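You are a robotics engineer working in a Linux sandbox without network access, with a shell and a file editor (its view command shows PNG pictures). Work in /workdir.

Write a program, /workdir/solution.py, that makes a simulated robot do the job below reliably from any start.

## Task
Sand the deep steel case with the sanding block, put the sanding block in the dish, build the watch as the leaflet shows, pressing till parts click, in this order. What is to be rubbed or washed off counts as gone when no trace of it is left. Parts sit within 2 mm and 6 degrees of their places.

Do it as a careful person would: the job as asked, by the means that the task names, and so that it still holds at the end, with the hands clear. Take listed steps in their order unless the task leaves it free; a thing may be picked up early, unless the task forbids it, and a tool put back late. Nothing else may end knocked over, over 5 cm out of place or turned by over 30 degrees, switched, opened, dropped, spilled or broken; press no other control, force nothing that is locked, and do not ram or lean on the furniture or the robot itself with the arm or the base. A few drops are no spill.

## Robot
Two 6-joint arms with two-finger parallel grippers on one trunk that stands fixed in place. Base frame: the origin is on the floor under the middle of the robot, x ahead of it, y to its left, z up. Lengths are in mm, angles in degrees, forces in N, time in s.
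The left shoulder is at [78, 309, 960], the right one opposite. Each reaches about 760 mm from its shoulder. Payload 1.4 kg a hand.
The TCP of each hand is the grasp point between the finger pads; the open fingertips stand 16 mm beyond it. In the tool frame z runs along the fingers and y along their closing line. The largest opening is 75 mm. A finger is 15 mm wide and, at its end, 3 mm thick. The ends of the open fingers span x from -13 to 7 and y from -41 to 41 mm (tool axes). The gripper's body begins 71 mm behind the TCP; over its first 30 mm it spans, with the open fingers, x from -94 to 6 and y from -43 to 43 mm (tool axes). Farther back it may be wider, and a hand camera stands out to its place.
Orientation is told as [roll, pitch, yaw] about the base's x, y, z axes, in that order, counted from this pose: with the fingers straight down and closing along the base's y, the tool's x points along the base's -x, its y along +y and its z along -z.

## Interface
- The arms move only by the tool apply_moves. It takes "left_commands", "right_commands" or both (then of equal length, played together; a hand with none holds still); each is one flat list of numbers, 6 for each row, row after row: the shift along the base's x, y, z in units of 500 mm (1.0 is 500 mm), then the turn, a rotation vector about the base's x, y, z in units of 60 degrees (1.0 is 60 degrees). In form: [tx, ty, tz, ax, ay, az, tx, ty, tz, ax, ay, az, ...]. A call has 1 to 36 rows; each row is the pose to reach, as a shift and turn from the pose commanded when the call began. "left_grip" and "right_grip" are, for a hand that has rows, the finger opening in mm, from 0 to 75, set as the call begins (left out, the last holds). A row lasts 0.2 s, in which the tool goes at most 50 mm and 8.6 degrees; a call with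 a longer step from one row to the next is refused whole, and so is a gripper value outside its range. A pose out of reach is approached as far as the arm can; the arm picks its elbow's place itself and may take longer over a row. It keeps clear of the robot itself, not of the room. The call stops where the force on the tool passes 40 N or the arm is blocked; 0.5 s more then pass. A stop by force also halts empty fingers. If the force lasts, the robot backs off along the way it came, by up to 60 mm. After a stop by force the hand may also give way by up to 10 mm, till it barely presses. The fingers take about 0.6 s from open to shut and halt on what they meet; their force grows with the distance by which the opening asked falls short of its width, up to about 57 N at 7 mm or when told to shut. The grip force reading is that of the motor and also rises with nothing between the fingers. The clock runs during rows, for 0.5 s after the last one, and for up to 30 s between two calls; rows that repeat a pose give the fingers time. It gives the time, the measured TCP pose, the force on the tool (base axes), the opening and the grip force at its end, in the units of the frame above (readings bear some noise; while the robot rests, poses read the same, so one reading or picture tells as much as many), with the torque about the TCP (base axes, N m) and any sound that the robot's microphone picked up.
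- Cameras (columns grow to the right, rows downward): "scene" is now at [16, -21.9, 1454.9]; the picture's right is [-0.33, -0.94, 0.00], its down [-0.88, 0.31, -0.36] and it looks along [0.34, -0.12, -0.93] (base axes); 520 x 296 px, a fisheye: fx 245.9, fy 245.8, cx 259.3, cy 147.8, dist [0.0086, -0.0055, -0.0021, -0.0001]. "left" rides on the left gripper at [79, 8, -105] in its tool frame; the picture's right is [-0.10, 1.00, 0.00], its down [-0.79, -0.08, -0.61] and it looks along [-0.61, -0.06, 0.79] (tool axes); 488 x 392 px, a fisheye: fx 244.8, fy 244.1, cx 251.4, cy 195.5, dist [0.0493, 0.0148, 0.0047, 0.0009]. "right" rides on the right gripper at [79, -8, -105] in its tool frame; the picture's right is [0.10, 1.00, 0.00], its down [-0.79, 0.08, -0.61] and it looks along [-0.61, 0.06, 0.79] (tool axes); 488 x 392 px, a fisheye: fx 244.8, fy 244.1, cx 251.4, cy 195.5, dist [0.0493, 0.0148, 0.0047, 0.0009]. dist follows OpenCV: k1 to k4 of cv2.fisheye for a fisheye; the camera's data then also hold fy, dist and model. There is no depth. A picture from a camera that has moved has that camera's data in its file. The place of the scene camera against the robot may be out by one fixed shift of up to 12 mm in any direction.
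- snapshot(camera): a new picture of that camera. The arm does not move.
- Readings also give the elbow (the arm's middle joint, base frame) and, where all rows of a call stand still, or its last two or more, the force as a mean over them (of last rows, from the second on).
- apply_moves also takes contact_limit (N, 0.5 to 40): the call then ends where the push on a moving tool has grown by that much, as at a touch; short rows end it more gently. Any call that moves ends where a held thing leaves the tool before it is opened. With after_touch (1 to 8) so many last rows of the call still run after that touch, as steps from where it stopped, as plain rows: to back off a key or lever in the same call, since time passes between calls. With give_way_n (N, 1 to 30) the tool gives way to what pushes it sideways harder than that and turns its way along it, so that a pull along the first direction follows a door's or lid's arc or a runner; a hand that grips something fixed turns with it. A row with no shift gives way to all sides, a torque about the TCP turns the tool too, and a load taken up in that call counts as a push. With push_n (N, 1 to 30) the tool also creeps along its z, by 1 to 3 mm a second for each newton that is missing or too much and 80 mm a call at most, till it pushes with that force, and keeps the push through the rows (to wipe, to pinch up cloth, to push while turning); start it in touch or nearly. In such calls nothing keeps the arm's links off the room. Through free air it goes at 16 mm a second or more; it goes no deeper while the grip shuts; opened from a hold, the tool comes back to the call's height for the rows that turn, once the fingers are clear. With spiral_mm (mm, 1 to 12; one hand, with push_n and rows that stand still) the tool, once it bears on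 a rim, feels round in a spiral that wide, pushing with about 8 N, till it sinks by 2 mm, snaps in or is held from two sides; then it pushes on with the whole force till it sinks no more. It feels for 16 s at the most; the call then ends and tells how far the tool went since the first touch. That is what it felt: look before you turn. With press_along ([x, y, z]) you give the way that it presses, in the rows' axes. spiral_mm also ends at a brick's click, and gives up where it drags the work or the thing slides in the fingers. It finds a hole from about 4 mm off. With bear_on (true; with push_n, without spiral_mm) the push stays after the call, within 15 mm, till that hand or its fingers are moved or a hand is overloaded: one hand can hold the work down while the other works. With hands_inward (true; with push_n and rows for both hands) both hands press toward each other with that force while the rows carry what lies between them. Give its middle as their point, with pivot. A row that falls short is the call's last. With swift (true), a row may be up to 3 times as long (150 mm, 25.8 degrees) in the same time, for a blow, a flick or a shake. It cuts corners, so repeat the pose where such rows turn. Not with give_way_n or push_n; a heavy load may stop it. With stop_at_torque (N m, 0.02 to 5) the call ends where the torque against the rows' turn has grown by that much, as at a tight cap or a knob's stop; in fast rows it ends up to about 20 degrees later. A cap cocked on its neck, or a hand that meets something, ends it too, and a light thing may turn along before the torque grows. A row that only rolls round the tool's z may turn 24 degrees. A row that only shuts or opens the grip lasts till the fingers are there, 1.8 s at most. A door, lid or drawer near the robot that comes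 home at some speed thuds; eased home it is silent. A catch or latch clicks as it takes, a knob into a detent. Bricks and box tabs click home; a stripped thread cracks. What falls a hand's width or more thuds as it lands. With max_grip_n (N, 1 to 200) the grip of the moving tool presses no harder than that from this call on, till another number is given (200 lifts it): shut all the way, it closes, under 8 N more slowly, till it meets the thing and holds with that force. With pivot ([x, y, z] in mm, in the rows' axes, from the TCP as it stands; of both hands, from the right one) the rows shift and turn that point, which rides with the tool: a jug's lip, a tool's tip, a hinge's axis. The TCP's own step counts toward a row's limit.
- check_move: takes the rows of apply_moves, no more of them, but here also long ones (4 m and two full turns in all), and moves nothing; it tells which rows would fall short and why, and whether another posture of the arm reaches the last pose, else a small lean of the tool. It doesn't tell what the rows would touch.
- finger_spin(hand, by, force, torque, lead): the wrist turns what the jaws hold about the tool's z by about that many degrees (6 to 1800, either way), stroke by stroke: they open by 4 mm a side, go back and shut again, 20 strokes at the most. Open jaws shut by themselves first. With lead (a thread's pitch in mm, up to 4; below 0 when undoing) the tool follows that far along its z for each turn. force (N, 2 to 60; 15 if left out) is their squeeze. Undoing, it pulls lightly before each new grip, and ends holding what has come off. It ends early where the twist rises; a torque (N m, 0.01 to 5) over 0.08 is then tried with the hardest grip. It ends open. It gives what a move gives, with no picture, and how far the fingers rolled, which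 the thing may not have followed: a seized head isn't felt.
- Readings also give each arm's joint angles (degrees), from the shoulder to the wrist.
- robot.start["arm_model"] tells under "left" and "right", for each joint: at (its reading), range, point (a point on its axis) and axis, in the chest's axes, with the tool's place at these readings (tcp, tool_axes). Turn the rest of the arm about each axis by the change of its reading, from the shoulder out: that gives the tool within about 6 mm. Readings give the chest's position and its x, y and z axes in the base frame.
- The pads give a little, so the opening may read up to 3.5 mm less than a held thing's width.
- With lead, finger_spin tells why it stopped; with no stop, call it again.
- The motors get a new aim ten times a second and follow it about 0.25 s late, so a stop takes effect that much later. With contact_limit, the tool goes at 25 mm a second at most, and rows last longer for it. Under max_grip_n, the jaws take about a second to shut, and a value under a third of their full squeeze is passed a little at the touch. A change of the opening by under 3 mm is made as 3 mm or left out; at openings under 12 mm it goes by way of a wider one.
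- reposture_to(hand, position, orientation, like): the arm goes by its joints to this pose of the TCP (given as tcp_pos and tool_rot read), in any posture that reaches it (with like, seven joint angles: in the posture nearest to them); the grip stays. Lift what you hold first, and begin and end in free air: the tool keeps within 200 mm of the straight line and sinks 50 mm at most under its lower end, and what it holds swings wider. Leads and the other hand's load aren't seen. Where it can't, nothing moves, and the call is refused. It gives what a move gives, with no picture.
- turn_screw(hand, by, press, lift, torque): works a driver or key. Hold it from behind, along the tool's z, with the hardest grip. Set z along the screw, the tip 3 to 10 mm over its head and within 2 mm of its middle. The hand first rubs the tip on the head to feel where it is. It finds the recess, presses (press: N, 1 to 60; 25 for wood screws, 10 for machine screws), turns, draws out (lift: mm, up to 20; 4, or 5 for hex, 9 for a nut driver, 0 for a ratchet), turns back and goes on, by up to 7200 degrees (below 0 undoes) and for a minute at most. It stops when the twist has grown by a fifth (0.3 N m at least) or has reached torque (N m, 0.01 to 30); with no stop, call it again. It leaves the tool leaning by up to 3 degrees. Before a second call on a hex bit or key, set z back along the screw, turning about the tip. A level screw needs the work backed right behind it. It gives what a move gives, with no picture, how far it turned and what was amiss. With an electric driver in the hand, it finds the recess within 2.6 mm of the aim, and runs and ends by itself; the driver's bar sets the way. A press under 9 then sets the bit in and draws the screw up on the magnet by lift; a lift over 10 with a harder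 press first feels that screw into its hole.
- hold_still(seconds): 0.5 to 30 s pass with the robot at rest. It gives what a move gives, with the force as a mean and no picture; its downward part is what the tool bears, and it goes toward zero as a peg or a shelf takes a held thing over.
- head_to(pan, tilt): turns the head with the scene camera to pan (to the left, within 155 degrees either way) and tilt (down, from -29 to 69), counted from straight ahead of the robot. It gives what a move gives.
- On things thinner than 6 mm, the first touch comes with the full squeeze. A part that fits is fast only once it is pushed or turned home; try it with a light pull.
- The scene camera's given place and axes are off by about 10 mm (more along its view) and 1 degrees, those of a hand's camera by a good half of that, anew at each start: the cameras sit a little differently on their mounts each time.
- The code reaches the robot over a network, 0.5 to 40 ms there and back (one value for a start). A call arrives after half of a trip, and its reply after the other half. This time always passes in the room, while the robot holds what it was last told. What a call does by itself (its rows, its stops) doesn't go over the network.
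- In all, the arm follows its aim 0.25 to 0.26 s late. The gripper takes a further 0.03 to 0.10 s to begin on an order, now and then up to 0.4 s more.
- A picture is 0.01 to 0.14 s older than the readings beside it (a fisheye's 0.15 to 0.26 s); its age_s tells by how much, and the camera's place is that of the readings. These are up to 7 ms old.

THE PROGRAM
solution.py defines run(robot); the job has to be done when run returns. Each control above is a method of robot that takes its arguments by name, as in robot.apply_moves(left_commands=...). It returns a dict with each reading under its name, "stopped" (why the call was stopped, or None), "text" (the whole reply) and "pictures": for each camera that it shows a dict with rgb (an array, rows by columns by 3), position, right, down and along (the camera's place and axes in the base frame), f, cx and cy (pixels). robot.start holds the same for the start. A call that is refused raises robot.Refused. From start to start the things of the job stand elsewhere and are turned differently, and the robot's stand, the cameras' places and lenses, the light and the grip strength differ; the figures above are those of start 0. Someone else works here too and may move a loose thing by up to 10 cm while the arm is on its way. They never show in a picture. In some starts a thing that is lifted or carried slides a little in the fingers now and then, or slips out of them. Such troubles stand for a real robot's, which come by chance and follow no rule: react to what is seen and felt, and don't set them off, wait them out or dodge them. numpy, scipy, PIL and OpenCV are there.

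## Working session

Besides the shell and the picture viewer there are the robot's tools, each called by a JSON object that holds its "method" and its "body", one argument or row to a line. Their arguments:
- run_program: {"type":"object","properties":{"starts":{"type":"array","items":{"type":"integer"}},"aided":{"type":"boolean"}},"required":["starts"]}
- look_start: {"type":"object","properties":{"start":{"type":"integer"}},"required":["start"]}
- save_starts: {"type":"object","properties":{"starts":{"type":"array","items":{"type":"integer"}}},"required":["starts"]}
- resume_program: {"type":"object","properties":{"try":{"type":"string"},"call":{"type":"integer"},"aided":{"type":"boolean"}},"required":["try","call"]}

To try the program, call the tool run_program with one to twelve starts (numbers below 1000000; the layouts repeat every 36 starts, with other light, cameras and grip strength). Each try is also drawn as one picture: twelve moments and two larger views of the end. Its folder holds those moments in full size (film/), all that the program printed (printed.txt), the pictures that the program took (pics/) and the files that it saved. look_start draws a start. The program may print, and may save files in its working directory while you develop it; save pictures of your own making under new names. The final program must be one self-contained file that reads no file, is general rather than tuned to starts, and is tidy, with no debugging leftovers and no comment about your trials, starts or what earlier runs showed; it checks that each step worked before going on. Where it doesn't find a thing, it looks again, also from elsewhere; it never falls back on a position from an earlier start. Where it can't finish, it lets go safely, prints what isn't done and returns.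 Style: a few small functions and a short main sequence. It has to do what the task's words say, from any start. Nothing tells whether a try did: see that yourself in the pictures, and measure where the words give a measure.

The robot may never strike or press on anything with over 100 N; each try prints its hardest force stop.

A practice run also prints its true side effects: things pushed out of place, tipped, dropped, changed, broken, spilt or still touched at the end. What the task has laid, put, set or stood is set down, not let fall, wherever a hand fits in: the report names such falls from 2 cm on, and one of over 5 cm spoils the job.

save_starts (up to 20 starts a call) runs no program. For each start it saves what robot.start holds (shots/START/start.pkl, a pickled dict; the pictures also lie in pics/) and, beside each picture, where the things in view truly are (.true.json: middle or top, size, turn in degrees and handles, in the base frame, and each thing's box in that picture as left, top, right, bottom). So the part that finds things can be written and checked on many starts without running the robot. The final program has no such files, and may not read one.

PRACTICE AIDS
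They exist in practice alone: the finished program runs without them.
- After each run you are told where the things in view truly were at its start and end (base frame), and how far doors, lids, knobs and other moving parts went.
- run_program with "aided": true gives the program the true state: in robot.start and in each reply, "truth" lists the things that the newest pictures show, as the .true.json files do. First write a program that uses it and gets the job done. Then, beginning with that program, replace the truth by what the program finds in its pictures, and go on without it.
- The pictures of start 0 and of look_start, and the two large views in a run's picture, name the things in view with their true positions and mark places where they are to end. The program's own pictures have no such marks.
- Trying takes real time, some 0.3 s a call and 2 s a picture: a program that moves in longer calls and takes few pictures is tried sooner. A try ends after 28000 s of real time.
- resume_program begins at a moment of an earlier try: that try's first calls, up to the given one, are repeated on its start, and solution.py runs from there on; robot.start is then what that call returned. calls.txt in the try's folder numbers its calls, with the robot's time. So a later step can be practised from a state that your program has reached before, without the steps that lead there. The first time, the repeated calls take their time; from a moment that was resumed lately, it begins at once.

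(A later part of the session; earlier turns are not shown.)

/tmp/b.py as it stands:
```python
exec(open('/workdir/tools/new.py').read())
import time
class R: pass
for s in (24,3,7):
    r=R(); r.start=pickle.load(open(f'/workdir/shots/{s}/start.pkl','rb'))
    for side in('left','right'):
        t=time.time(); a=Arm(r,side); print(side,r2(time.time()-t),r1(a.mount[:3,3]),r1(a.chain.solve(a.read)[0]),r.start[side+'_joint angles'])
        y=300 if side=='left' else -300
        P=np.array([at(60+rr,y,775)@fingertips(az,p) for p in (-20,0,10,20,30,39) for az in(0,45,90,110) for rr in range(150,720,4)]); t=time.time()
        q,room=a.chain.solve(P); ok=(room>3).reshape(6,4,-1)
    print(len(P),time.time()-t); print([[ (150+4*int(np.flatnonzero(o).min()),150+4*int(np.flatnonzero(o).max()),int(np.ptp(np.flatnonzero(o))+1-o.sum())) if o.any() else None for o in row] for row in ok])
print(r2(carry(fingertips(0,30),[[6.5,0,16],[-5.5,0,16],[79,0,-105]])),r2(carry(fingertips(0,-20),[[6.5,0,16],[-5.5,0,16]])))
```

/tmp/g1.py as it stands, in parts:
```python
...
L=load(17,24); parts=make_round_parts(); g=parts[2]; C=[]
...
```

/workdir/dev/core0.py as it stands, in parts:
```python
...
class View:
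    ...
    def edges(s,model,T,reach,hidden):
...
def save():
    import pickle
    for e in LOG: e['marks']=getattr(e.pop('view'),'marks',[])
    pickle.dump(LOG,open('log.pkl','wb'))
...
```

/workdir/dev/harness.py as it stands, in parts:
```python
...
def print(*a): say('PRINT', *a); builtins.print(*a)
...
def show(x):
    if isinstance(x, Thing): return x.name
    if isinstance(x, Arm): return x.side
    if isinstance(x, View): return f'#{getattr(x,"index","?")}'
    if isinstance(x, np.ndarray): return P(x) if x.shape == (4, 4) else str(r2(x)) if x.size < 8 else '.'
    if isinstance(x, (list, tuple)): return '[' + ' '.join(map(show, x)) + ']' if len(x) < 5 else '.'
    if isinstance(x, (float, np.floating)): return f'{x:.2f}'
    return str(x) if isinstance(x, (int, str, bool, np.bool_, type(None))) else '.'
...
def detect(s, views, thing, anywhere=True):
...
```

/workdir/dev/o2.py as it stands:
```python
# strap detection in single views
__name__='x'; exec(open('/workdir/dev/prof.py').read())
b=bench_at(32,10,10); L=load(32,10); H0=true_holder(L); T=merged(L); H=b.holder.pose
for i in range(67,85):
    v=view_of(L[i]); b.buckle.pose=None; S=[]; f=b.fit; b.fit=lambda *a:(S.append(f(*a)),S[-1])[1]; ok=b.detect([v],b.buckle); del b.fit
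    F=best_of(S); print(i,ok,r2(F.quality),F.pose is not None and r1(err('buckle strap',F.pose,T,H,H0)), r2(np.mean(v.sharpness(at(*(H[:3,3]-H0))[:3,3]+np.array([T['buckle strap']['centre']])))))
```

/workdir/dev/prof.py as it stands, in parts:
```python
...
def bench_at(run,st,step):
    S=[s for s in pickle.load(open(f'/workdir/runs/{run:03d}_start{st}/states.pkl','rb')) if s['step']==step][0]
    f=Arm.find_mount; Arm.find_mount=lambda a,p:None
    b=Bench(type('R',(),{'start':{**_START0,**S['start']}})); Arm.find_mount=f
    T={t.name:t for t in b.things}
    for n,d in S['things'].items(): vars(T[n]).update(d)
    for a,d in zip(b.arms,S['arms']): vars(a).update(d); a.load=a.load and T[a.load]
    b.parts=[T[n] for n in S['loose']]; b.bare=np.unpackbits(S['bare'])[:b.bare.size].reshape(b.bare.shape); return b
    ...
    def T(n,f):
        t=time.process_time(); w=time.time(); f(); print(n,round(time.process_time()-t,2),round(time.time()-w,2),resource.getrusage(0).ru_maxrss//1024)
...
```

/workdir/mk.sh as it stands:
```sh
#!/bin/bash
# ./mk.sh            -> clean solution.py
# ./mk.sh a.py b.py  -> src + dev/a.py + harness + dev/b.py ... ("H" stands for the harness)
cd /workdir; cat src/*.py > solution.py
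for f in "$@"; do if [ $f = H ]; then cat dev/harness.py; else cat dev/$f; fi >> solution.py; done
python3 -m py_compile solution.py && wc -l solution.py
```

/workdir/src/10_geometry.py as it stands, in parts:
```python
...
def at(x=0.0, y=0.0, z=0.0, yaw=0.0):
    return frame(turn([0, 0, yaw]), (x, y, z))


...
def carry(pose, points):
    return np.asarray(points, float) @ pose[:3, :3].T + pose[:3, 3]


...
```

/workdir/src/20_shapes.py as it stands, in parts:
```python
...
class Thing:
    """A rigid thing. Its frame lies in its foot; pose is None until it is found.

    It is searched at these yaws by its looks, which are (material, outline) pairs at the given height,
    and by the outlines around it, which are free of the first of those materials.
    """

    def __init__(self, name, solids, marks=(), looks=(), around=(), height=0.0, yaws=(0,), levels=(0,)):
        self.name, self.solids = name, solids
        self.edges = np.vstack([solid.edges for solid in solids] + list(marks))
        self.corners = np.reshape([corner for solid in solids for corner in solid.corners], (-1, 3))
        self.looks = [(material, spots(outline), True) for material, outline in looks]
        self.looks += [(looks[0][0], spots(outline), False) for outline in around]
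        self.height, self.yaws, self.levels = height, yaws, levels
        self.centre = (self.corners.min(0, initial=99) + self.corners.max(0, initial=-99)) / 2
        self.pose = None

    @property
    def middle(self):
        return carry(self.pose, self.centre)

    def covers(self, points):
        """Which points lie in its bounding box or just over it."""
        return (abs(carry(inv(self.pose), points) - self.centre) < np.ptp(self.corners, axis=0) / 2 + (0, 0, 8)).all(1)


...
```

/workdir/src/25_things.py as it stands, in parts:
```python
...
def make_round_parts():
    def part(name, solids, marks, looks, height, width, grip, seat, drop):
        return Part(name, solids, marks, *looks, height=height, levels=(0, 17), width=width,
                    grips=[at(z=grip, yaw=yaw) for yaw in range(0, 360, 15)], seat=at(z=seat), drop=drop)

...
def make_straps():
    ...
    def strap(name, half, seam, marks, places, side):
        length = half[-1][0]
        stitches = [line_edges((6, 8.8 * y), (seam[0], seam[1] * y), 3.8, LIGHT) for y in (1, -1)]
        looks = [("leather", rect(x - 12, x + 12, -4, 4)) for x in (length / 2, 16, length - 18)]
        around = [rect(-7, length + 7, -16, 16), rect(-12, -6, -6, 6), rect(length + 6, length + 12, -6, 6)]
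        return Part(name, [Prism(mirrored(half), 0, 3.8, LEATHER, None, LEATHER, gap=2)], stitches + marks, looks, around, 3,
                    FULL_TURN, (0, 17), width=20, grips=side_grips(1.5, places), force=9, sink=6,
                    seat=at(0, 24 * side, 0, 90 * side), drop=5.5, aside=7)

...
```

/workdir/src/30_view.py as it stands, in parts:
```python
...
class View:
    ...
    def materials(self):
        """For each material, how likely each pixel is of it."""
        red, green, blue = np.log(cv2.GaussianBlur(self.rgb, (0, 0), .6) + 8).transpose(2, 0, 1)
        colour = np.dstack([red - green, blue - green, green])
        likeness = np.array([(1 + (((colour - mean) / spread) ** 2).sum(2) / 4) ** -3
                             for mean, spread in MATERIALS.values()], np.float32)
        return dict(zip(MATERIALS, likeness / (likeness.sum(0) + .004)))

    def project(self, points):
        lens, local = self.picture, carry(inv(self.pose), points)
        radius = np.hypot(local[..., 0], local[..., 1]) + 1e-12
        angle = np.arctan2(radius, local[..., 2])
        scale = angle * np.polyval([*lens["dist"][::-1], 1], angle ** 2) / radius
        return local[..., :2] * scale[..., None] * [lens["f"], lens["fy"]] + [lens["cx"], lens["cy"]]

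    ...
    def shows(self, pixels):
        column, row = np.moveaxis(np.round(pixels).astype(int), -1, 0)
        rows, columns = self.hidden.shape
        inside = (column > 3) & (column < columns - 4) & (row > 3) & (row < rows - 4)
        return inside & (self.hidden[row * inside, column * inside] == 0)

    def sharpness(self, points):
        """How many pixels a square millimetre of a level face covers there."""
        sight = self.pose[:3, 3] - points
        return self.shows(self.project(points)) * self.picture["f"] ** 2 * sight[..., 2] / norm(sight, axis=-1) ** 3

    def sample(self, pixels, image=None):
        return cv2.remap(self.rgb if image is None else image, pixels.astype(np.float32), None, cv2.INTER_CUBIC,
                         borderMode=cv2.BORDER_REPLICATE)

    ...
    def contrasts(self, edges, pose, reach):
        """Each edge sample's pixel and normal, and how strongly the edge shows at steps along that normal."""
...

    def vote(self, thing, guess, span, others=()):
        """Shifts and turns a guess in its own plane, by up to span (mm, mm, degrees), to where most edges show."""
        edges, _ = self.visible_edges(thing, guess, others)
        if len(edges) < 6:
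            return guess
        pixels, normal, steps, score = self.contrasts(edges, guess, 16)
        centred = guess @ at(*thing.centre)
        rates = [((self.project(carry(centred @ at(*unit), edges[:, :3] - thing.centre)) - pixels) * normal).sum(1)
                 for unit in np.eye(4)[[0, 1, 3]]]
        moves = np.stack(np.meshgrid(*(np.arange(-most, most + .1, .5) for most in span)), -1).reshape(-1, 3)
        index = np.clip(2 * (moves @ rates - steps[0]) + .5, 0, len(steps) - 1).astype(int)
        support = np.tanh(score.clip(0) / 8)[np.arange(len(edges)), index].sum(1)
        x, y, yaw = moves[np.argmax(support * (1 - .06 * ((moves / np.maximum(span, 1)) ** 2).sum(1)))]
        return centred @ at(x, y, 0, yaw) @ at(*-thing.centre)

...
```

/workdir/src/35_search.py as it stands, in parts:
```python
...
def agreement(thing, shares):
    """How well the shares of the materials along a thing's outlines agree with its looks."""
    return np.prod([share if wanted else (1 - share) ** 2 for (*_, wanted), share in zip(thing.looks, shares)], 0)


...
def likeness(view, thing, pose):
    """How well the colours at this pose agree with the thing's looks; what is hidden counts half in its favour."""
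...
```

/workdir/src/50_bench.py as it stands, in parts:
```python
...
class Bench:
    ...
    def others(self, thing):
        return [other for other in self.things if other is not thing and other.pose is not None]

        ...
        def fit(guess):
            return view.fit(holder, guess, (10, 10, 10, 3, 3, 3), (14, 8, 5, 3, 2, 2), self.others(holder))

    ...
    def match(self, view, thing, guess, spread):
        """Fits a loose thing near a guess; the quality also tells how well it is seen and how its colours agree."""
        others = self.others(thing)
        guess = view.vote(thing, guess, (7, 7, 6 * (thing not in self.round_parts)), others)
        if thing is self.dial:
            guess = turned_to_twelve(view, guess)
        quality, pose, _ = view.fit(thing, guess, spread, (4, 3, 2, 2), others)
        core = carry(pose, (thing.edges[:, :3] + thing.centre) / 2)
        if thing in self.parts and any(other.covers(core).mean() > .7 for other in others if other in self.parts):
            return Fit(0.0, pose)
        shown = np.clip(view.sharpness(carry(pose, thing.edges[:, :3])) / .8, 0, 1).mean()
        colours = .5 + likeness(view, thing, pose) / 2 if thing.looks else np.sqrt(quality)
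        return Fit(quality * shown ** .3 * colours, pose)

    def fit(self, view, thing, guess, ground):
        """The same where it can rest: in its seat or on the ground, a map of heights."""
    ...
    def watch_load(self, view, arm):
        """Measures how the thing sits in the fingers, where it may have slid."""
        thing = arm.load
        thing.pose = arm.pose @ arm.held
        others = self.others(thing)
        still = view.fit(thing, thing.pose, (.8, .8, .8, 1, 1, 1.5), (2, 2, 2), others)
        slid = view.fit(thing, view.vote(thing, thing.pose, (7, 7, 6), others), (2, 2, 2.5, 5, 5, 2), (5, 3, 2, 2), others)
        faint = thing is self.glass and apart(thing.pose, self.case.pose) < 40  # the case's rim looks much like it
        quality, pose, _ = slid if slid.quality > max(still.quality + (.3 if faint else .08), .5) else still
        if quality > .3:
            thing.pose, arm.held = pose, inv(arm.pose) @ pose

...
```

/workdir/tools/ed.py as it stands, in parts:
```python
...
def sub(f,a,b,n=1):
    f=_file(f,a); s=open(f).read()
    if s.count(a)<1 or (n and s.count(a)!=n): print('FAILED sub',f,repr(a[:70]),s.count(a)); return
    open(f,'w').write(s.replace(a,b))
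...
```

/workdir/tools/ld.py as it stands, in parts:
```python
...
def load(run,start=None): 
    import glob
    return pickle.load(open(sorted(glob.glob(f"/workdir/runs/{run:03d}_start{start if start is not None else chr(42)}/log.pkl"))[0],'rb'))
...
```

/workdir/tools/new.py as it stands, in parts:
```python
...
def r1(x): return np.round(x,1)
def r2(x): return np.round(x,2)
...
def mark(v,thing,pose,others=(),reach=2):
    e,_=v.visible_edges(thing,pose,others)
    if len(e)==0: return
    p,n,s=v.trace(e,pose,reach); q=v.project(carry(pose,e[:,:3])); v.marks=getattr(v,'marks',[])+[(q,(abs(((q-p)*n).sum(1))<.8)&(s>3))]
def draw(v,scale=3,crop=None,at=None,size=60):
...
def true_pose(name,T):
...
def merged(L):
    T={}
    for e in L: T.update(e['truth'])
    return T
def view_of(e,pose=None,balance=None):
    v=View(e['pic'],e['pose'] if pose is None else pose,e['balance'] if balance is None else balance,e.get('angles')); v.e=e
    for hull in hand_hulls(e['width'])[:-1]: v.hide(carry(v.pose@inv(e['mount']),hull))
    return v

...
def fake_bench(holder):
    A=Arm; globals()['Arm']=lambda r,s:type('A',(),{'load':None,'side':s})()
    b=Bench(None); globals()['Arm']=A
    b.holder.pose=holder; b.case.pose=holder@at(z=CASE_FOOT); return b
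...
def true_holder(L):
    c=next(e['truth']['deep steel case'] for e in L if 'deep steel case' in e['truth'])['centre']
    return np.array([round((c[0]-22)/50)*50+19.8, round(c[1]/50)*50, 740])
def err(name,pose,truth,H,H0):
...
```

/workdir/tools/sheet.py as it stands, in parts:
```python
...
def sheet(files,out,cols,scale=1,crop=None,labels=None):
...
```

```bash
cd /workdir; time python3 dev/o2.py; cat > /tmp/a.py <<'E'
__name__='x'; exec(open('/workdir/dev/prof.py').read())
b=bench_at(32,10,10); L=load(32,10); H0=true_holder(L); T=merged(L); H=b.holder.pose
ims=[]
for i in (67,69,71,73,76,80):
    v=view_of(L[i]); P=at(*(H[:3,3]-H0))@true_pose('buckle strap',T); mark(v,b.buckle,P); ims.append(draw(v,2.5,at=P@at(40),size=90))
sheet(ims,'/workdir/v/a.png',3,1); print(T['buckle strap'],T['tail strap'])
E
python3 /tmp/a.py
```

```text
67 True 0.53 [-1.5  0.9  2.1  0.1] 1.02
68 True 0.51 [-1.3  1.2  2.4 -0. ] 0.61
69 True 0.49 [-0.7  0.4  2.  -0.7] 0.71
70 True 0.54 [-1.3  2.3  3.7  4.9] 0.9
71 False 0.33 [   2.1    0.8    2.2 -179.6] 2.13
72 False 0.41 [-8.8 -1.1  2.8 -0.5] 1.6
73 False 0.36 [-0.7  1.3  2.   0.3] 0.91
74 False 0.37 [0.5 0.9 2.5 1.6] 0.54
75 False 0.31 [-9.3 -3.1  8.4 -8.2] 0.51
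76 True 0.6 [-0.5  1.6  2.  -0.2] 0.97
77 False 0.45 [-5.8  0.5  1.5  0.1] 1.69
78 False 0.38 [-0.7  1.6  2.2  0. ] 0.94
79 False 0.41 [-3.8  0.6  2.6  1.3] 0.54
80 False 0.43 [-3.  -1.   2.1  0.2] 0.53
81 True 0.59 [-1.4  2.8  5.4  3.3] 0.98
82 True 0.47 [-7.   0.2  2.1 -0.2] 1.95
83 False 0.41 [-0.8  1.2  2.5  1.1] 0.93
84 False 0.36 [0.1 1.3 2.4 0.2] 0.55
{'name': 'buckle strap', 'centre': [331.0, -106.0, 750.0], 'size': [85.0, 24.0, 4.0], 'yaw': 5.0, 'tilt': 0, 'foot_top_z': [748.0, 752.0]} {'name': 'tail strap', 'centre': [391.0, -152.0, 759.0], 'size': [114.0, 21.0, 4.0], 'yaw': -82.0, 'tilt': 0, 'foot_top_z': [757.0, 761.0]}
real	0m31.916s
user	0m48.582s
sys	0m2.728s
```

View /workdir/v/a.png

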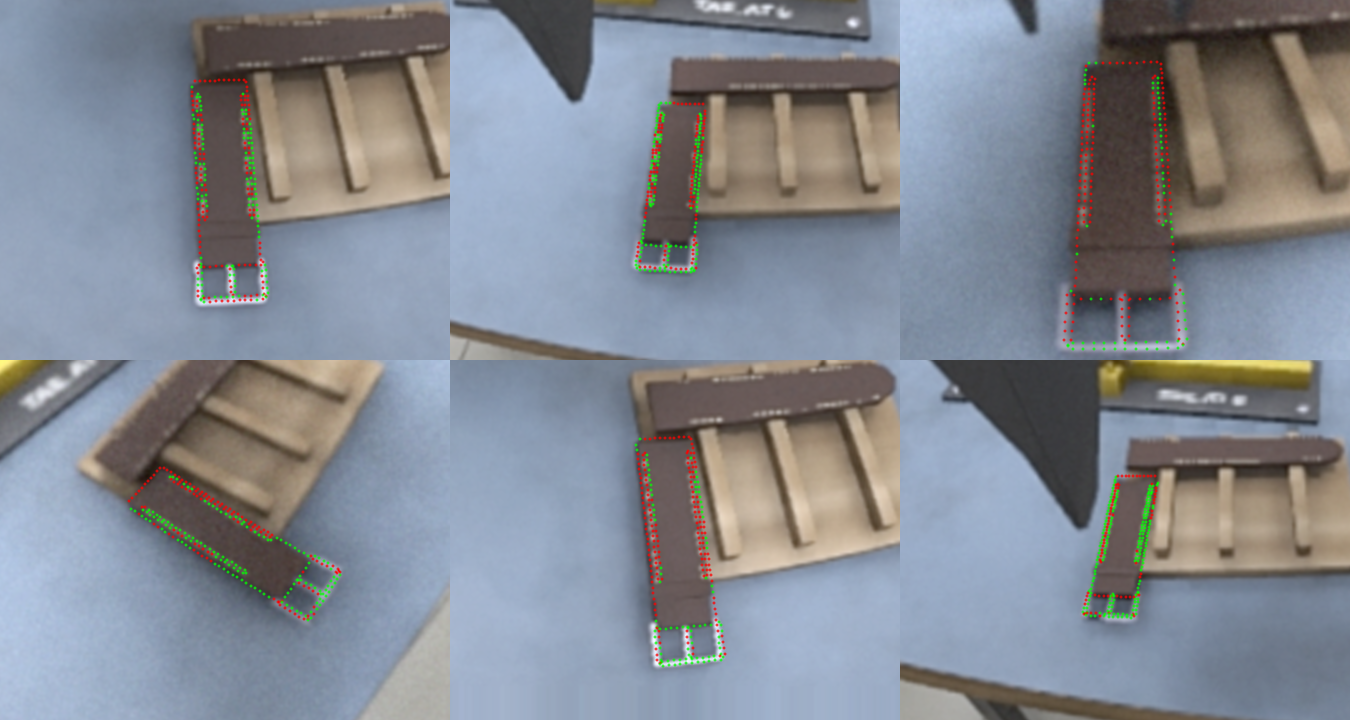

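```bash
cd /workdir; cat > /tmp/a.py <<'E'
__name__='x'; exec(open('/workdir/dev/prof.py').read())
b=bench_at(32,10,10); L=load(32,10); H0=true_holder(L); T=merged(L); H=b.holder.pose
ims=[]; th=b.buckle; n0=len(th.solids[0].edges)
for i in (67,69,71,72,73,77,82,80):
    v=view_of(L[i]); P=at(*(H[:3,3]-H0))@true_pose('buckle strap',T); oth=b.others(th)
    g=v.vote(th,P,(7,7,6),oth); q,p,_=v.fit(th,g,(6,6,1.5,1,1,5),(4,3,2,2),oth)
    sh=[]
    for material, points, wanted in th.looks:
        px = v.project(carry(p, np.c_[points, np.full(len(points), th.height)])); seen = v.sample(px[None], v.materials[material])[0, v.shows(px)].clip(0, 1); sh.append(seen.mean())
    print(i,r2(q),r2(likeness(v,th,p)),r2(sh),r1(err(th.name,p,T,H,H0)))
    mark(v,th,p,oth); ims.append(draw(v,3,at=P@at(40),size=56 if i not in (71,72,77,82) else 80)[:268,:336] if 0 else cv2.resize(draw(v,3,at=P@at(40),size=56 if i not in (71,72,77,82) else 95),(450,360)))
sheet(ims[:6],'/workdir/v/a.png',3,1)
E
python3 /tmp/a.py
```

```text
67 0.79 0.36 [0.96 0.95 0.96 0.1  0.63 0.  ] [-1.3  0.6  0.3  0.1]
69 0.76 0.42 [0.96 0.96 0.96 0.04 0.57 0.  ] [ 0.3  0.8 -0.1 -0.5]
71 0.68 0.45 [0.78 0.67 0.82 0.01 0.31 0.  ] [-1.2  0.5  1.4 -0.1]
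72 0.57 0.55 [0.76 0.67 0.81 0.02 0.11 0.  ] [-0.7 -0.4  0.4 -0.5]
73 0.48 0.42 [0.91 0.94 0.92 0.08 0.52 0.  ] [ 0.5  0.8 -0.1 -0. ]
77 0.66 0.5 [0.8  0.72 0.8  0.03 0.24 0.  ] [ 1.3  1.2 -0.2  0.2]
82 0.69 0.52 [0.74 0.75 0.73 0.03 0.14 0.  ] [-0.9  0.7  1.3 -0.1]
80 0.71 0.41 [0.97 0.97 0.97 0.03 0.61 0.  ] [-1.7 -0.2 -0.1  0.3]
```

View /workdir/v/a.png

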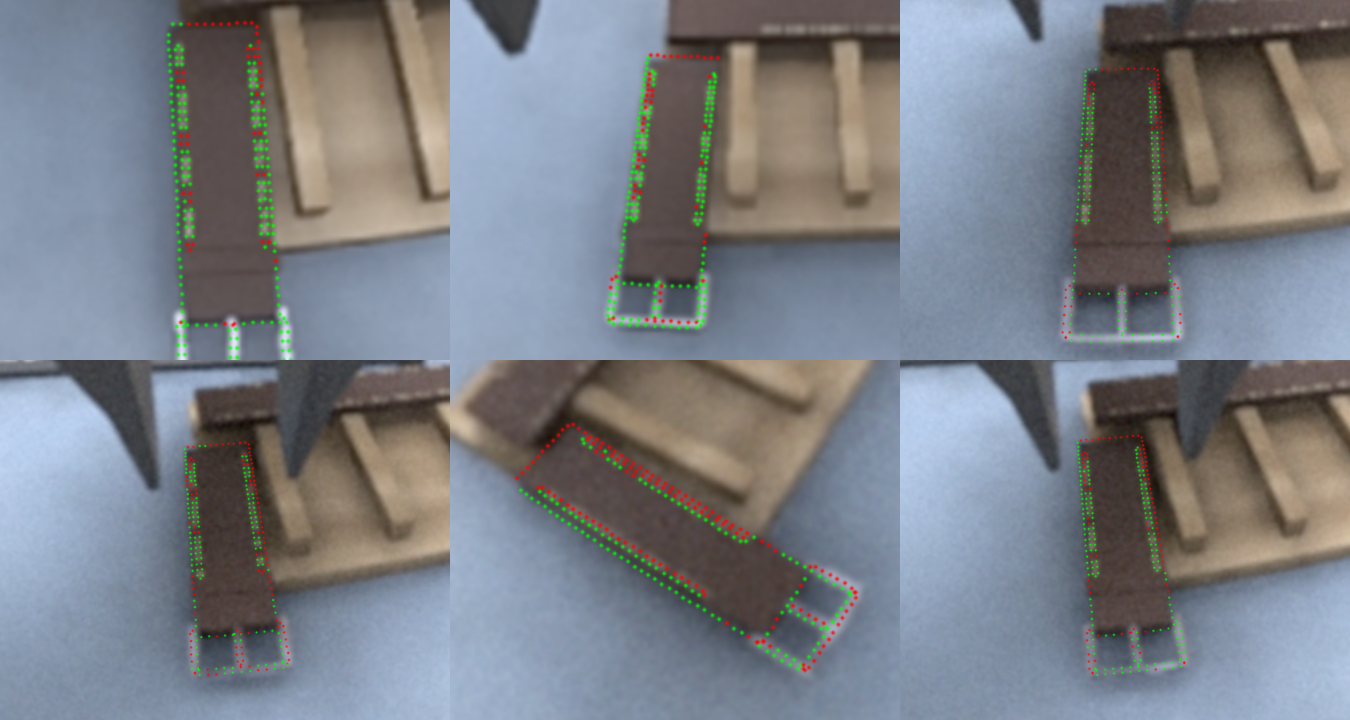

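```bash
cd /workdir; cat tools/ed.py; cat > /tmp/e.py <<'E'
exec(open('tools/ed.py').read())
sub('20','''    and by the outlines around it, which are free of the first of those materials.
    """

    def __init__(self, name, solids, marks=(), looks=(), around=(), height=0.0, yaws=(0,), levels=(0,)):''','''    and by the outlines around it, which are free of the first of those materials. A guess of its pose
    may be off by span (mm, mm, degrees).
    """

    def __init__(self, name, solids, marks=(), looks=(), around=(), height=0.0, yaws=(0,), levels=(0,), span=(7, 7, 6)):''')
sub('20','self.height, self.yaws, self.levels = height, yaws, levels','self.height, self.yaws, self.levels, self.span = height, yaws, levels, span')
sub('25','levels=(0, 17), width=width,','levels=(0, 17), span=(7, 7, 0), width=width,')
sub('25','FULL_TURN, (0, 17), width=20,','FULL_TURN, (0, 17), (12, 6, 6), width=20,')
sub('30','def vote(self, thing, guess, span, others=()):\n        """Shifts and turns a guess in its own plane, by up to span (mm, mm, degrees), to where most edges show."""','def vote(self, thing, guess, others):\n        """Shifts and turns a guess in its own plane to where most edges show."""')
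sub('30','self.contrasts(edges, guess, 16)','self.contrasts(edges, guess, 2 * thing.span[0] + 2)')
sub('30','for most in span)','for most in thing.span)')
sub('30','np.maximum(span, 1)','np.maximum(thing.span, 1)')
sub('50','view.vote(thing, guess, (7, 7, 6 * (thing not in self.round_parts)), others)','view.vote(thing, guess, others)')
sub('50','view.vote(thing, thing.pose, (7, 7, 6), others)','view.vote(thing, thing.pose, others)')
sub('35','(1 - share) ** 2 for','(1 - .7 * share) ** 2 for')
E
python3 /tmp/e.py; cat > dev/o3.py <<'E'
# strap detection in single views, many starts: true and false candidates
__name__='x'; exec(open('/workdir/dev/prof.py').read())
def one(a):
    L=load(*a); H0=true_holder(L); S0=[e for e in L if e['tag'].startswith('survey')]; H=S0[-1]['things']['holder']; T=merged(S0)
    b=fake_bench(H); out=[]
    for th in b.loose:
        P=true_pose(th.name,T)
        if P is not None and th not in b.straps: th.pose=at(*(H[:3,3]-H0))@P
    for i,e in enumerate(S0):
        v=view_of(e); b.tail.pose=b.buckle.pose=None
        for th in (b.tail,b.buckle):
            S=[]; f=b.fit; b.fit=lambda *a:(S.append(f(*a)),S[-1])[1]; b.detect([v],th); del b.fit
            P=at(*(H[:3,3]-H0))@true_pose(th.name,T); sh=v.sharpness(carry(P,th.edges[:,:3]))
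            for F in S:
                if F.pose is None or F.quality==0: continue
                lk=likeness(v,th,F.pose); shown=np.clip(v.sharpness(carry(F.pose,th.edges[:,:3]))/.8,0,1).mean()
                out.append((a[1],i,th is b.buckle,F.quality,F.quality/shown**.3/(.5+lk/2),lk,shown,(sh>0).mean(),sh.mean(),*err(th.name,F.pose,T,H,H0)))
            th.pose=P
    return out
from multiprocessing import Pool
jobs=[(int(r),int(d.split('start')[1])) for r in sys.argv[1:] for d in sorted(glob.glob(f'/workdir/runs/{int(r):03d}_start*')) if glob.glob(d+'/log.pkl')]
print(jobs); R=np.array(sum([one(j) for j in jobs],[])); np.save('/workdir/dev/o3.npy',R)
E
python3 dev/o2.py; ls runs/0{16,17,18,19,20,21,32}*/log.pkl
```

```text
import glob as _g
def _file(f,a):
    if '/' in f: return f
    F=[p for p in sorted(_g.glob('/workdir/src/*.py')) if a in open(p).read()]
    G=[p for p in F if p.split('/')[-1].startswith(f)]
    return (G or F or ['/dev/null'])[0]
def sub(f,a,b,n=1):
    f=_file(f,a); s=open(f).read()
    if s.count(a)<1 or (n and s.count(a)!=n): print('FAILED sub',f,repr(a[:70]),s.count(a)); return
    open(f,'w').write(s.replace(a,b))
def cut(f,a,b,new):
    """replace from the start of a up to (not including) b"""
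    f=_file(f,a); s=open(f).read()
    if s.count(a)!=1 or (b and b not in s[s.index(a)+1:]): print('FAILED cut',f,repr(a[:70]),s.count(a)); return
    i=s.index(a); j=s.index(b,i+1) if b else len(s); open(f,'w').write(s[:i]+new+s[j:])
67 True 0.59 [-1.5  0.9  2.1  0.1] 1.02
68 True 0.55 [-1.3  1.2  2.4 -0. ] 0.61
69 True 0.55 [-0.7  0.4  2.  -0.7] 0.71
70 True 0.59 [-1.3  2.3  3.7  4.9] 0.9
71 True 0.52 [-1.4  0.5  2.4 -0.1] 2.13
72 False 0.43 [-2.2 -0.6  2.9 -0.4] 1.6
73 False 0.39 [-0.7  1.3  2.   0.3] 0.91
74 False 0.38 [0.5 0.9 2.5 1.6] 0.54
75 False 0.41 [  10.2    0.6    1.8 -179.3] 0.51
76 True 0.66 [-0.5  1.6  2.  -0.1] 0.97
77 True 0.49 [ 0.1  1.1  2.1 -0.3] 1.69
78 False 0.41 [-0.7  1.6  2.2  0. ] 0.94
79 False 0.43 [-3.8  0.6  2.6  1.3] 0.54
80 True 0.47 [-3.  -1.   2.1  0.1] 0.53
81 True 0.67 [-1.1  1.9  1.9 -0.2] 0.98
82 True 0.54 [-1.4  0.7  2.3 -0.2] 1.95
83 False 0.41 [-0.7  1.6  2.3 -0.2] 0.93
84 False 0.39 [0.1 1.3 2.4 0.2] 0.55
runs/016_start38/log.pkl
runs/016_start40/log.pkl
runs/016_start42/log.pkl
runs/016_start45/log.pkl
runs/016_start53/log.pkl
runs/017_start24/log.pkl
runs/018_start12/log.pkl
runs/018_start24/log.pkl
runs/018_start9/log.pkl
runs/019_start12/log.pkl
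runs/019_start24/log.pkl
runs/019_start9/log.pkl
runs/020_start12/log.pkl
runs/020_start15/log.pkl
runs/020_start24/log.pkl
runs/020_start9/log.pkl
runs/021_start12/log.pkl
runs/021_start15/log.pkl
runs/021_start24/log.pkl
runs/032_start1/log.pkl
runs/032_start10/log.pkl
runs/032_start2/log.pkl
runs/032_start6/log.pkl
runs/032_start9/log.pkl
```

```bash
cd /workdir; ./mk.sh H; (OMP_NUM_THREADS=1 OPENBLAS_NUM_THREADS=1 nice -n 15 python3 dev/o3.py 20 32 > /tmp/o3.out 2>&1 &)
```

```text
1649 solution.py
```

{"method": "run_program", "body": {
  "starts": [159,168,146,150],
  "aided": true
}}

```text
start 159: the program ran to its end; ended at 6806 s after 2373 calls; force stops 0; side effects: none; picture: runs/033_start159/film.png
truly, at the start (base frame, mm): sanding block middle [324.0, -31.0, 751.0], turned 71.0 degrees; deep steel case middle [472.0, 50.0, 768.0], turned -90.0 degrees; dish top [480.0, -175.0, 744.0], turned -90.0 degrees; movement ring middle [484.0, 259.0, 759.0], turned -93.0 degrees; dial movement middle [481.0, 189.0, 760.0], turned -163.0 degrees; domed watch glass middle [428.0, 262.0, 759.0], turned -93.0 degrees; fluted bezel middle [425.0, 192.0, 760.0], turned -93.0 degrees; buckle strap middle [372.0, 36.0, 742.0], turned 164.0 degrees; tail strap middle [373.0, -201.0, 759.0], turned -79.0 degrees; strap rest middle [351.0, -206.0, 748.0], turned -79.0 degrees; watch parts board middle [455.0, 226.0, 749.0], turned -93.0 degrees; dish middle [480.0, -175.0, 747.0], turned -90.0 degrees; watch leaflet middle [642.0, 79.0, 873.0], turned -87.0 degrees; red tin middle [390.0, -395.0, 752.0], turned -80.0 degrees
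truly, at the end (base frame, mm): sanding block middle [375.0, -68.0, 751.0], turned 0.0 degrees; deep steel case middle [472.0, 49.0, 768.0], turned -82.0 degrees; dish top [480.0, -175.0, 744.0], turned -90.0 degrees; movement ring middle [484.0, 259.0, 759.0], turned -93.0 degrees; dial movement middle [481.0, 189.0, 760.0], turned -163.0 degrees; domed watch glass middle [428.0, 262.0, 759.0], turned -93.0 degrees; fluted bezel middle [425.0, 192.0, 760.0], turned -93.0 degrees; buckle strap middle [372.0, 36.0, 742.0], turned 164.0 degrees; tail strap middle [373.0, -201.0, 759.0], turned -79.0 degrees; red tin middle [390.0, -395.0, 752.0], turned -80.0 degrees; parcel box left front ear middle [369.0, -492.0, 741.0], turned to -0.0 degrees (shut 90.0, open 0.0); parcel box inner wall middle [322.0, -620.0, 741.0], turned to 0.0 degrees (shut 90.0, open 0.0); parcel box left side middle [461.0, -492.0, 741.0], turned to 0.0 degrees (shut 90.0, open 0.0); parcel box wall top middle [346.0, -620.0, 741.0], turned to -0.0 degrees (shut 90.0, open 0.0); strap rest middle [351.0, -206.0, 748.0], turned -79.0 degrees; parcel box front wall middle [371.0, -620.0, 741.0], turned to -0.0 degrees (shut 90.0, open 0.0)
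truly, parts that move: parcel box left front ear turns from 90 (shut) to 0 (open) degrees: -0 at the start, -0 to -0 on the way, -0 at the end; parcel box left side turns from 90 (shut) to 0 (open) degrees: 0 at the start, 0 to 0 on the way, 0 at the end; parcel box inner wall turns from 90 (shut) to 0 (open) degrees: 0 at the start, 0 to 0 on the way, 0 at the end; parcel box wall top turns from 90 (shut) to 0 (open) degrees: -0 at the start, -0 to -0 on the way, -0 at the end; parcel box front wall turns from 90 (shut) to 0 (open) degrees: -0 at the start, -0 to -0 on the way, -0 at the end
trying again: the rust does not come off
trying again: the rust does not come off
trying again: the rust does not come off
trying again: the rust does not come off
trying again: the rust does not come off
the rust does not come off; not done: sanding the case, putting the block in the dish, fitting the ring, fitting the dial, fitting the glass, fitting the bezel, fitting the buckle strap, fitting the tail strap

start 168: the program ran to its end; ended at 3450 s after 1524 calls; force stops 2, the hardest at 40 N; side effects: none; picture: runs/033_start168/film.png
truly, at the start (base frame, mm): sanding block middle [349.0, 115.0, 751.0], turned -127.0 degrees; deep steel case middle [472.0, 100.0, 768.0], turned -90.0 degrees; dish top [480.0, -125.0, 744.0], turned -90.0 degrees; movement ring middle [416.0, 302.0, 759.0], turned -120.0 degrees; dial movement middle [381.0, 241.0, 760.0], turned 170.0 degrees; domed watch glass middle [367.0, 330.0, 759.0], turned -120.0 degrees; fluted bezel middle [332.0, 269.0, 760.0], turned -120.0 degrees; buckle strap middle [321.0, -181.0, 742.0], turned 14.0 degrees; tail strap middle [347.0, -25.0, 759.0], turned -92.0 degrees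; strap rest middle [325.0, -25.0, 748.0], turned -92.0 degrees; watch parts board middle [374.0, 285.0, 749.0], turned -120.0 degrees; dish middle [480.0, -125.0, 747.0], turned -90.0 degrees; red tin middle [390.0, -345.0, 752.0], turned -80.0 degrees; watch leaflet middle [655.0, 77.0, 873.0], turned -94.0 degrees; strap carton middle [510.0, -350.0, 749.0], turned -6.0 degrees
truly, at the end (base frame, mm): sanding block middle [482.0, -127.0, 755.0], turned -60.0 degrees; deep steel case middle [472.0, 101.0, 768.0], turned -89.0 degrees; dish top [480.0, -125.0, 744.0], turned -90.0 degrees; dial movement middle [470.0, 101.0, 768.0], turned -89.0 degrees; domed watch glass middle [470.0, 101.0, 774.0], turned 121.0 degrees; fluted bezel middle [470.0, 101.0, 775.0], turned 90.0 degrees; buckle strap middle [468.0, 167.0, 764.0], turned -89.0 degrees; tail strap middle [468.0, 20.0, 764.0], turned -92.0 degrees; parcel box left front ear middle [369.0, -442.0, 741.0], turned to -0.0 degrees (shut 90.0, open 0.0); red tin middle [390.0, -345.0, 752.0], turned -80.0 degrees; watch parts board middle [374.0, 285.0, 749.0], turned -120.0 degrees; parcel box inner wall middle [321.0, -570.0, 741.0], turned to 0.0 degrees (shut 90.0, open 0.0); parcel box wall top middle [346.0, -570.0, 741.0], turned to -0.0 degrees (shut 90.0, open 0.0); parcel box front wall middle [371.0, -570.0, 741.0], turned to -0.0 degrees (shut 90.0, open 0.0); parcel box left side middle [461.0, -442.0, 741.0], turned to 0.0 degrees (shut 90.0, open 0.0); strap carton middle [510.0, -350.0, 749.0], turned -6.0 degrees
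truly, parts that move: parcel box left front ear turns from 90 (shut) to 0 (open) degrees: -0 at the start, -0 to -0 on the way, -0 at the end; parcel box left side turns from 90 (shut) to 0 (open) degrees: 0 at the start, 0 to 0 on the way, 0 at the end; parcel box inner wall turns from 90 (shut) to 0 (open) degrees: 0 at the start, 0 to 0 on the way, 0 at the end; parcel box wall top turns from 90 (shut) to 0 (open) degrees: -0 at the start, -0 to -0 on the way, -0 at the end; parcel box front wall turns from 90 (shut) to 0 (open) degrees: -0 at the start, -0 to -0 on the way, -0 at the end
trying again: the block caught on the case
trying again: the rust does not come off
trying again: the block caught on the case
trying again: the block caught on the case
trying again: the block caught on the case
trying again: the block caught on the case
trying again: the block caught on the case
trying again: the block caught on the case

start 146: the program ran to its end; ended at 2155 s after 806 calls; force stops 1, the hardest at 40 N; side effects: none; picture: runs/033_start146/film.png
truly, at the start (base frame, mm): sanding block middle [527.0, 133.0, 751.0], turned -153.0 degrees; deep steel case middle [522.0, 0.0, 768.0], turned -90.0 degrees; dish top [530.0, -225.0, 744.0], turned -90.0 degrees; movement ring middle [427.0, 187.0, 759.0], turned -83.0 degrees; dial movement middle [435.0, 118.0, 760.0], turned -153.0 degrees; domed watch glass middle [371.0, 181.0, 759.0], turned -83.0 degrees; fluted bezel middle [379.0, 112.0, 760.0], turned -83.0 degrees; buckle strap middle [348.0, -33.0, 742.0], turned 80.0 degrees; tail strap middle [428.0, -254.0, 759.0], turned -87.0 degrees; watch parts board middle [403.0, 150.0, 749.0], turned -83.0 degrees; strap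 rest middle [406.0, -257.0, 748.0], turned -87.0 degrees; dish middle [530.0, -225.0, 747.0], turned -90.0 degrees; red tin middle [440.0, -445.0, 752.0], turned -80.0 degrees; watch leaflet middle [710.0, -68.0, 873.0], turned -95.0 degrees
truly, at the end (base frame, mm): sanding block middle [528.0, -224.0, 755.0], turned 120.0 degrees; deep steel case middle [574.0, 8.0, 755.0], turned -147.0 degrees; dish top [530.0, -225.0, 744.0], turned -90.0 degrees; movement ring middle [520.0, 3.0, 764.0], turned -75.0 degrees; dial movement middle [435.0, 118.0, 760.0], turned -153.0 degrees; domed watch glass middle [371.0, 181.0, 759.0], turned -83.0 degrees; fluted bezel middle [379.0, 112.0, 760.0], turned -83.0 degrees; buckle strap middle [332.0, -35.0, 742.0], turned 98.0 degrees; tail strap middle [428.0, -254.0, 759.0], turned -87.0 degrees; red tin middle [440.0, -445.0, 752.0], turned -80.0 degrees; strap rest middle [406.0, -257.0, 748.0], turned -87.0 degrees; parcel box left front ear middle [419.0, -542.0, 741.0], turned to -0.0 degrees (shut 90.0, open 0.0); parcel box left side middle [512.0, -542.0, 741.0], turned to 0.0 degrees (shut 90.0, open 0.0); parcel box inner wall middle [372.0, -670.0, 741.0], turned to 0.0 degrees (shut 90.0, open 0.0); strap carton middle [560.0, -450.0, 749.0], turned -6.0 degrees; parcel box wall top middle [396.0, -670.0, 741.0], turned to -0.0 degrees (shut 90.0, open 0.0)
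truly, parts that move: parcel box left front ear turns from 90 (shut) to 0 (open) degrees: -0 at the start, -0 to -0 on the way, -0 at the end; parcel box left side turns from 90 (shut) to 0 (open) degrees: 0 at the start, 0 to 0 on the way, 0 at the end; parcel box inner wall turns from 90 (shut) to 0 (open) degrees: 0 at the start, 0 to 0 on the way, 0 at the end; parcel box wall top turns from 90 (shut) to 0 (open) degrees: -0 at the start, -0 to -0 on the way, -0 at the end; parcel box front wall turns from 90 (shut) to 0 (open) degrees: -0 at the start, -0 to -0 on the way, -0 at the end; parcel box left back ear turns from 90 (shut) to 0 (open) degrees: 0 at the start, 0 to 0 on the way, 0 at the end
trying again: the block caught on the case
trying again: the block caught on the case
trying again: the movement ring is not in its seat
trying again: the fingers missed the movement ring
trying again: the fingers missed the movement ring
trying again: the movement ring does not stay where it was seen
trying again: the movement ring does not stay where it was seen
the fingers missed the movement ring; not done: fitting the ring, fitting the dial, fitting the glass, fitting the bezel, fitting the buckle strap, fitting the tail strap

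start 150: the program ran to its end; ended at 7057 s after 2437 calls; force stops 0; side effects: none; picture: runs/033_start150/film.png
truly, at the start (base frame, mm): sanding block middle [354.0, 69.0, 751.0], turned 73.0 degrees; deep steel case middle [422.0, 100.0, 768.0], turned -90.0 degrees; dish top [430.0, -125.0, 744.0], turned -90.0 degrees; movement ring middle [400.0, 319.0, 759.0], turned -122.0 degrees; dial movement middle [363.0, 260.0, 760.0], turned 168.0 degrees; domed watch glass middle [353.0, 349.0, 759.0], turned -122.0 degrees; fluted bezel middle [316.0, 289.0, 760.0], turned -122.0 degrees; buckle strap middle [237.0, -81.0, 748.0], turned 96.0 degrees; tail strap middle [322.0, -91.0, 759.0], turned -122.0 degrees; watch parts board middle [358.0, 304.0, 749.0], turned -122.0 degrees; strap rest middle [303.0, -81.0, 748.0], turned -122.0 degrees; dish middle [430.0, -125.0, 747.0], turned -90.0 degrees; watch leaflet middle [629.0, 94.0, 873.0], turned -80.0 degrees; red tin middle [340.0, -345.0, 752.0], turned -80.0 degrees; strap carton middle [460.0, -350.0, 749.0], turned -6.0 degrees
truly, at the end (base frame, mm): sanding block middle [334.0, 31.0, 751.0], turned 0.0 degrees; deep steel case middle [422.0, 100.0, 768.0], turned -82.0 degrees; dish top [430.0, -125.0, 744.0], turned -90.0 degrees; movement ring middle [400.0, 319.0, 759.0], turned -122.0 degrees; dial movement middle [363.0, 260.0, 760.0], turned 168.0 degrees; domed watch glass middle [353.0, 349.0, 759.0], turned -122.0 degrees; fluted bezel middle [316.0, 289.0, 760.0], turned -122.0 degrees; buckle strap middle [237.0, -81.0, 748.0], turned 96.0 degrees; tail strap middle [322.0, -91.0, 759.0], turned -122.0 degrees; parcel box left front ear middle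 [319.0, -442.0, 741.0], turned to -0.0 degrees (shut 90.0, open 0.0); red tin middle [340.0, -345.0, 752.0], turned -80.0 degrees; watch parts board middle [358.0, 304.0, 749.0], turned -122.0 degrees; parcel box left side middle [411.0, -442.0, 741.0], turned to 0.0 degrees (shut 90.0, open 0.0); parcel box inner wall middle [271.0, -570.0, 741.0], turned to 0.0 degrees (shut 90.0, open 0.0); parcel box wall top middle [296.0, -570.0, 741.0], turned to -0.0 degrees (shut 90.0, open 0.0); parcel box front wall middle [321.0, -570.0, 741.0], turned to -0.0 degrees (shut 90.0, open 0.0)
truly, parts that move: parcel box left front ear turns from 90 (shut) to 0 (open) degrees: -0 at the start, -0 to -0 on the way, -0 at the end; parcel box left side turns from 90 (shut) to 0 (open) degrees: 0 at the start, 0 to 0 on the way, 0 at the end; parcel box wall top turns from 90 (shut) to 0 (open) degrees: -0 at the start, -0 to -0 on the way, -0 at the end; parcel box front wall turns from 90 (shut) to 0 (open) degrees: -0 at the start, -0 to -0 on the way, -0 at the end; parcel box inner wall turns from 90 (shut) to 0 (open) degrees: 0 at the start, 0 to 0 on the way, 0 at the end; parcel box left back ear turns from 90 (shut) to 0 (open) degrees: 0 at the start, 0 to 0 on the way, 0 at the end
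trying again: the rust does not come off
trying again: the rust does not come off
trying again: the rust does not come off
trying again: the rust does not come off
trying again: the rust does not come off
the rust does not come off; not done: sanding the case, putting the block in the dish, fitting the ring, fitting the dial, fitting the glass, fitting the bezel, fitting the buckle strap, fitting the tail strap
```

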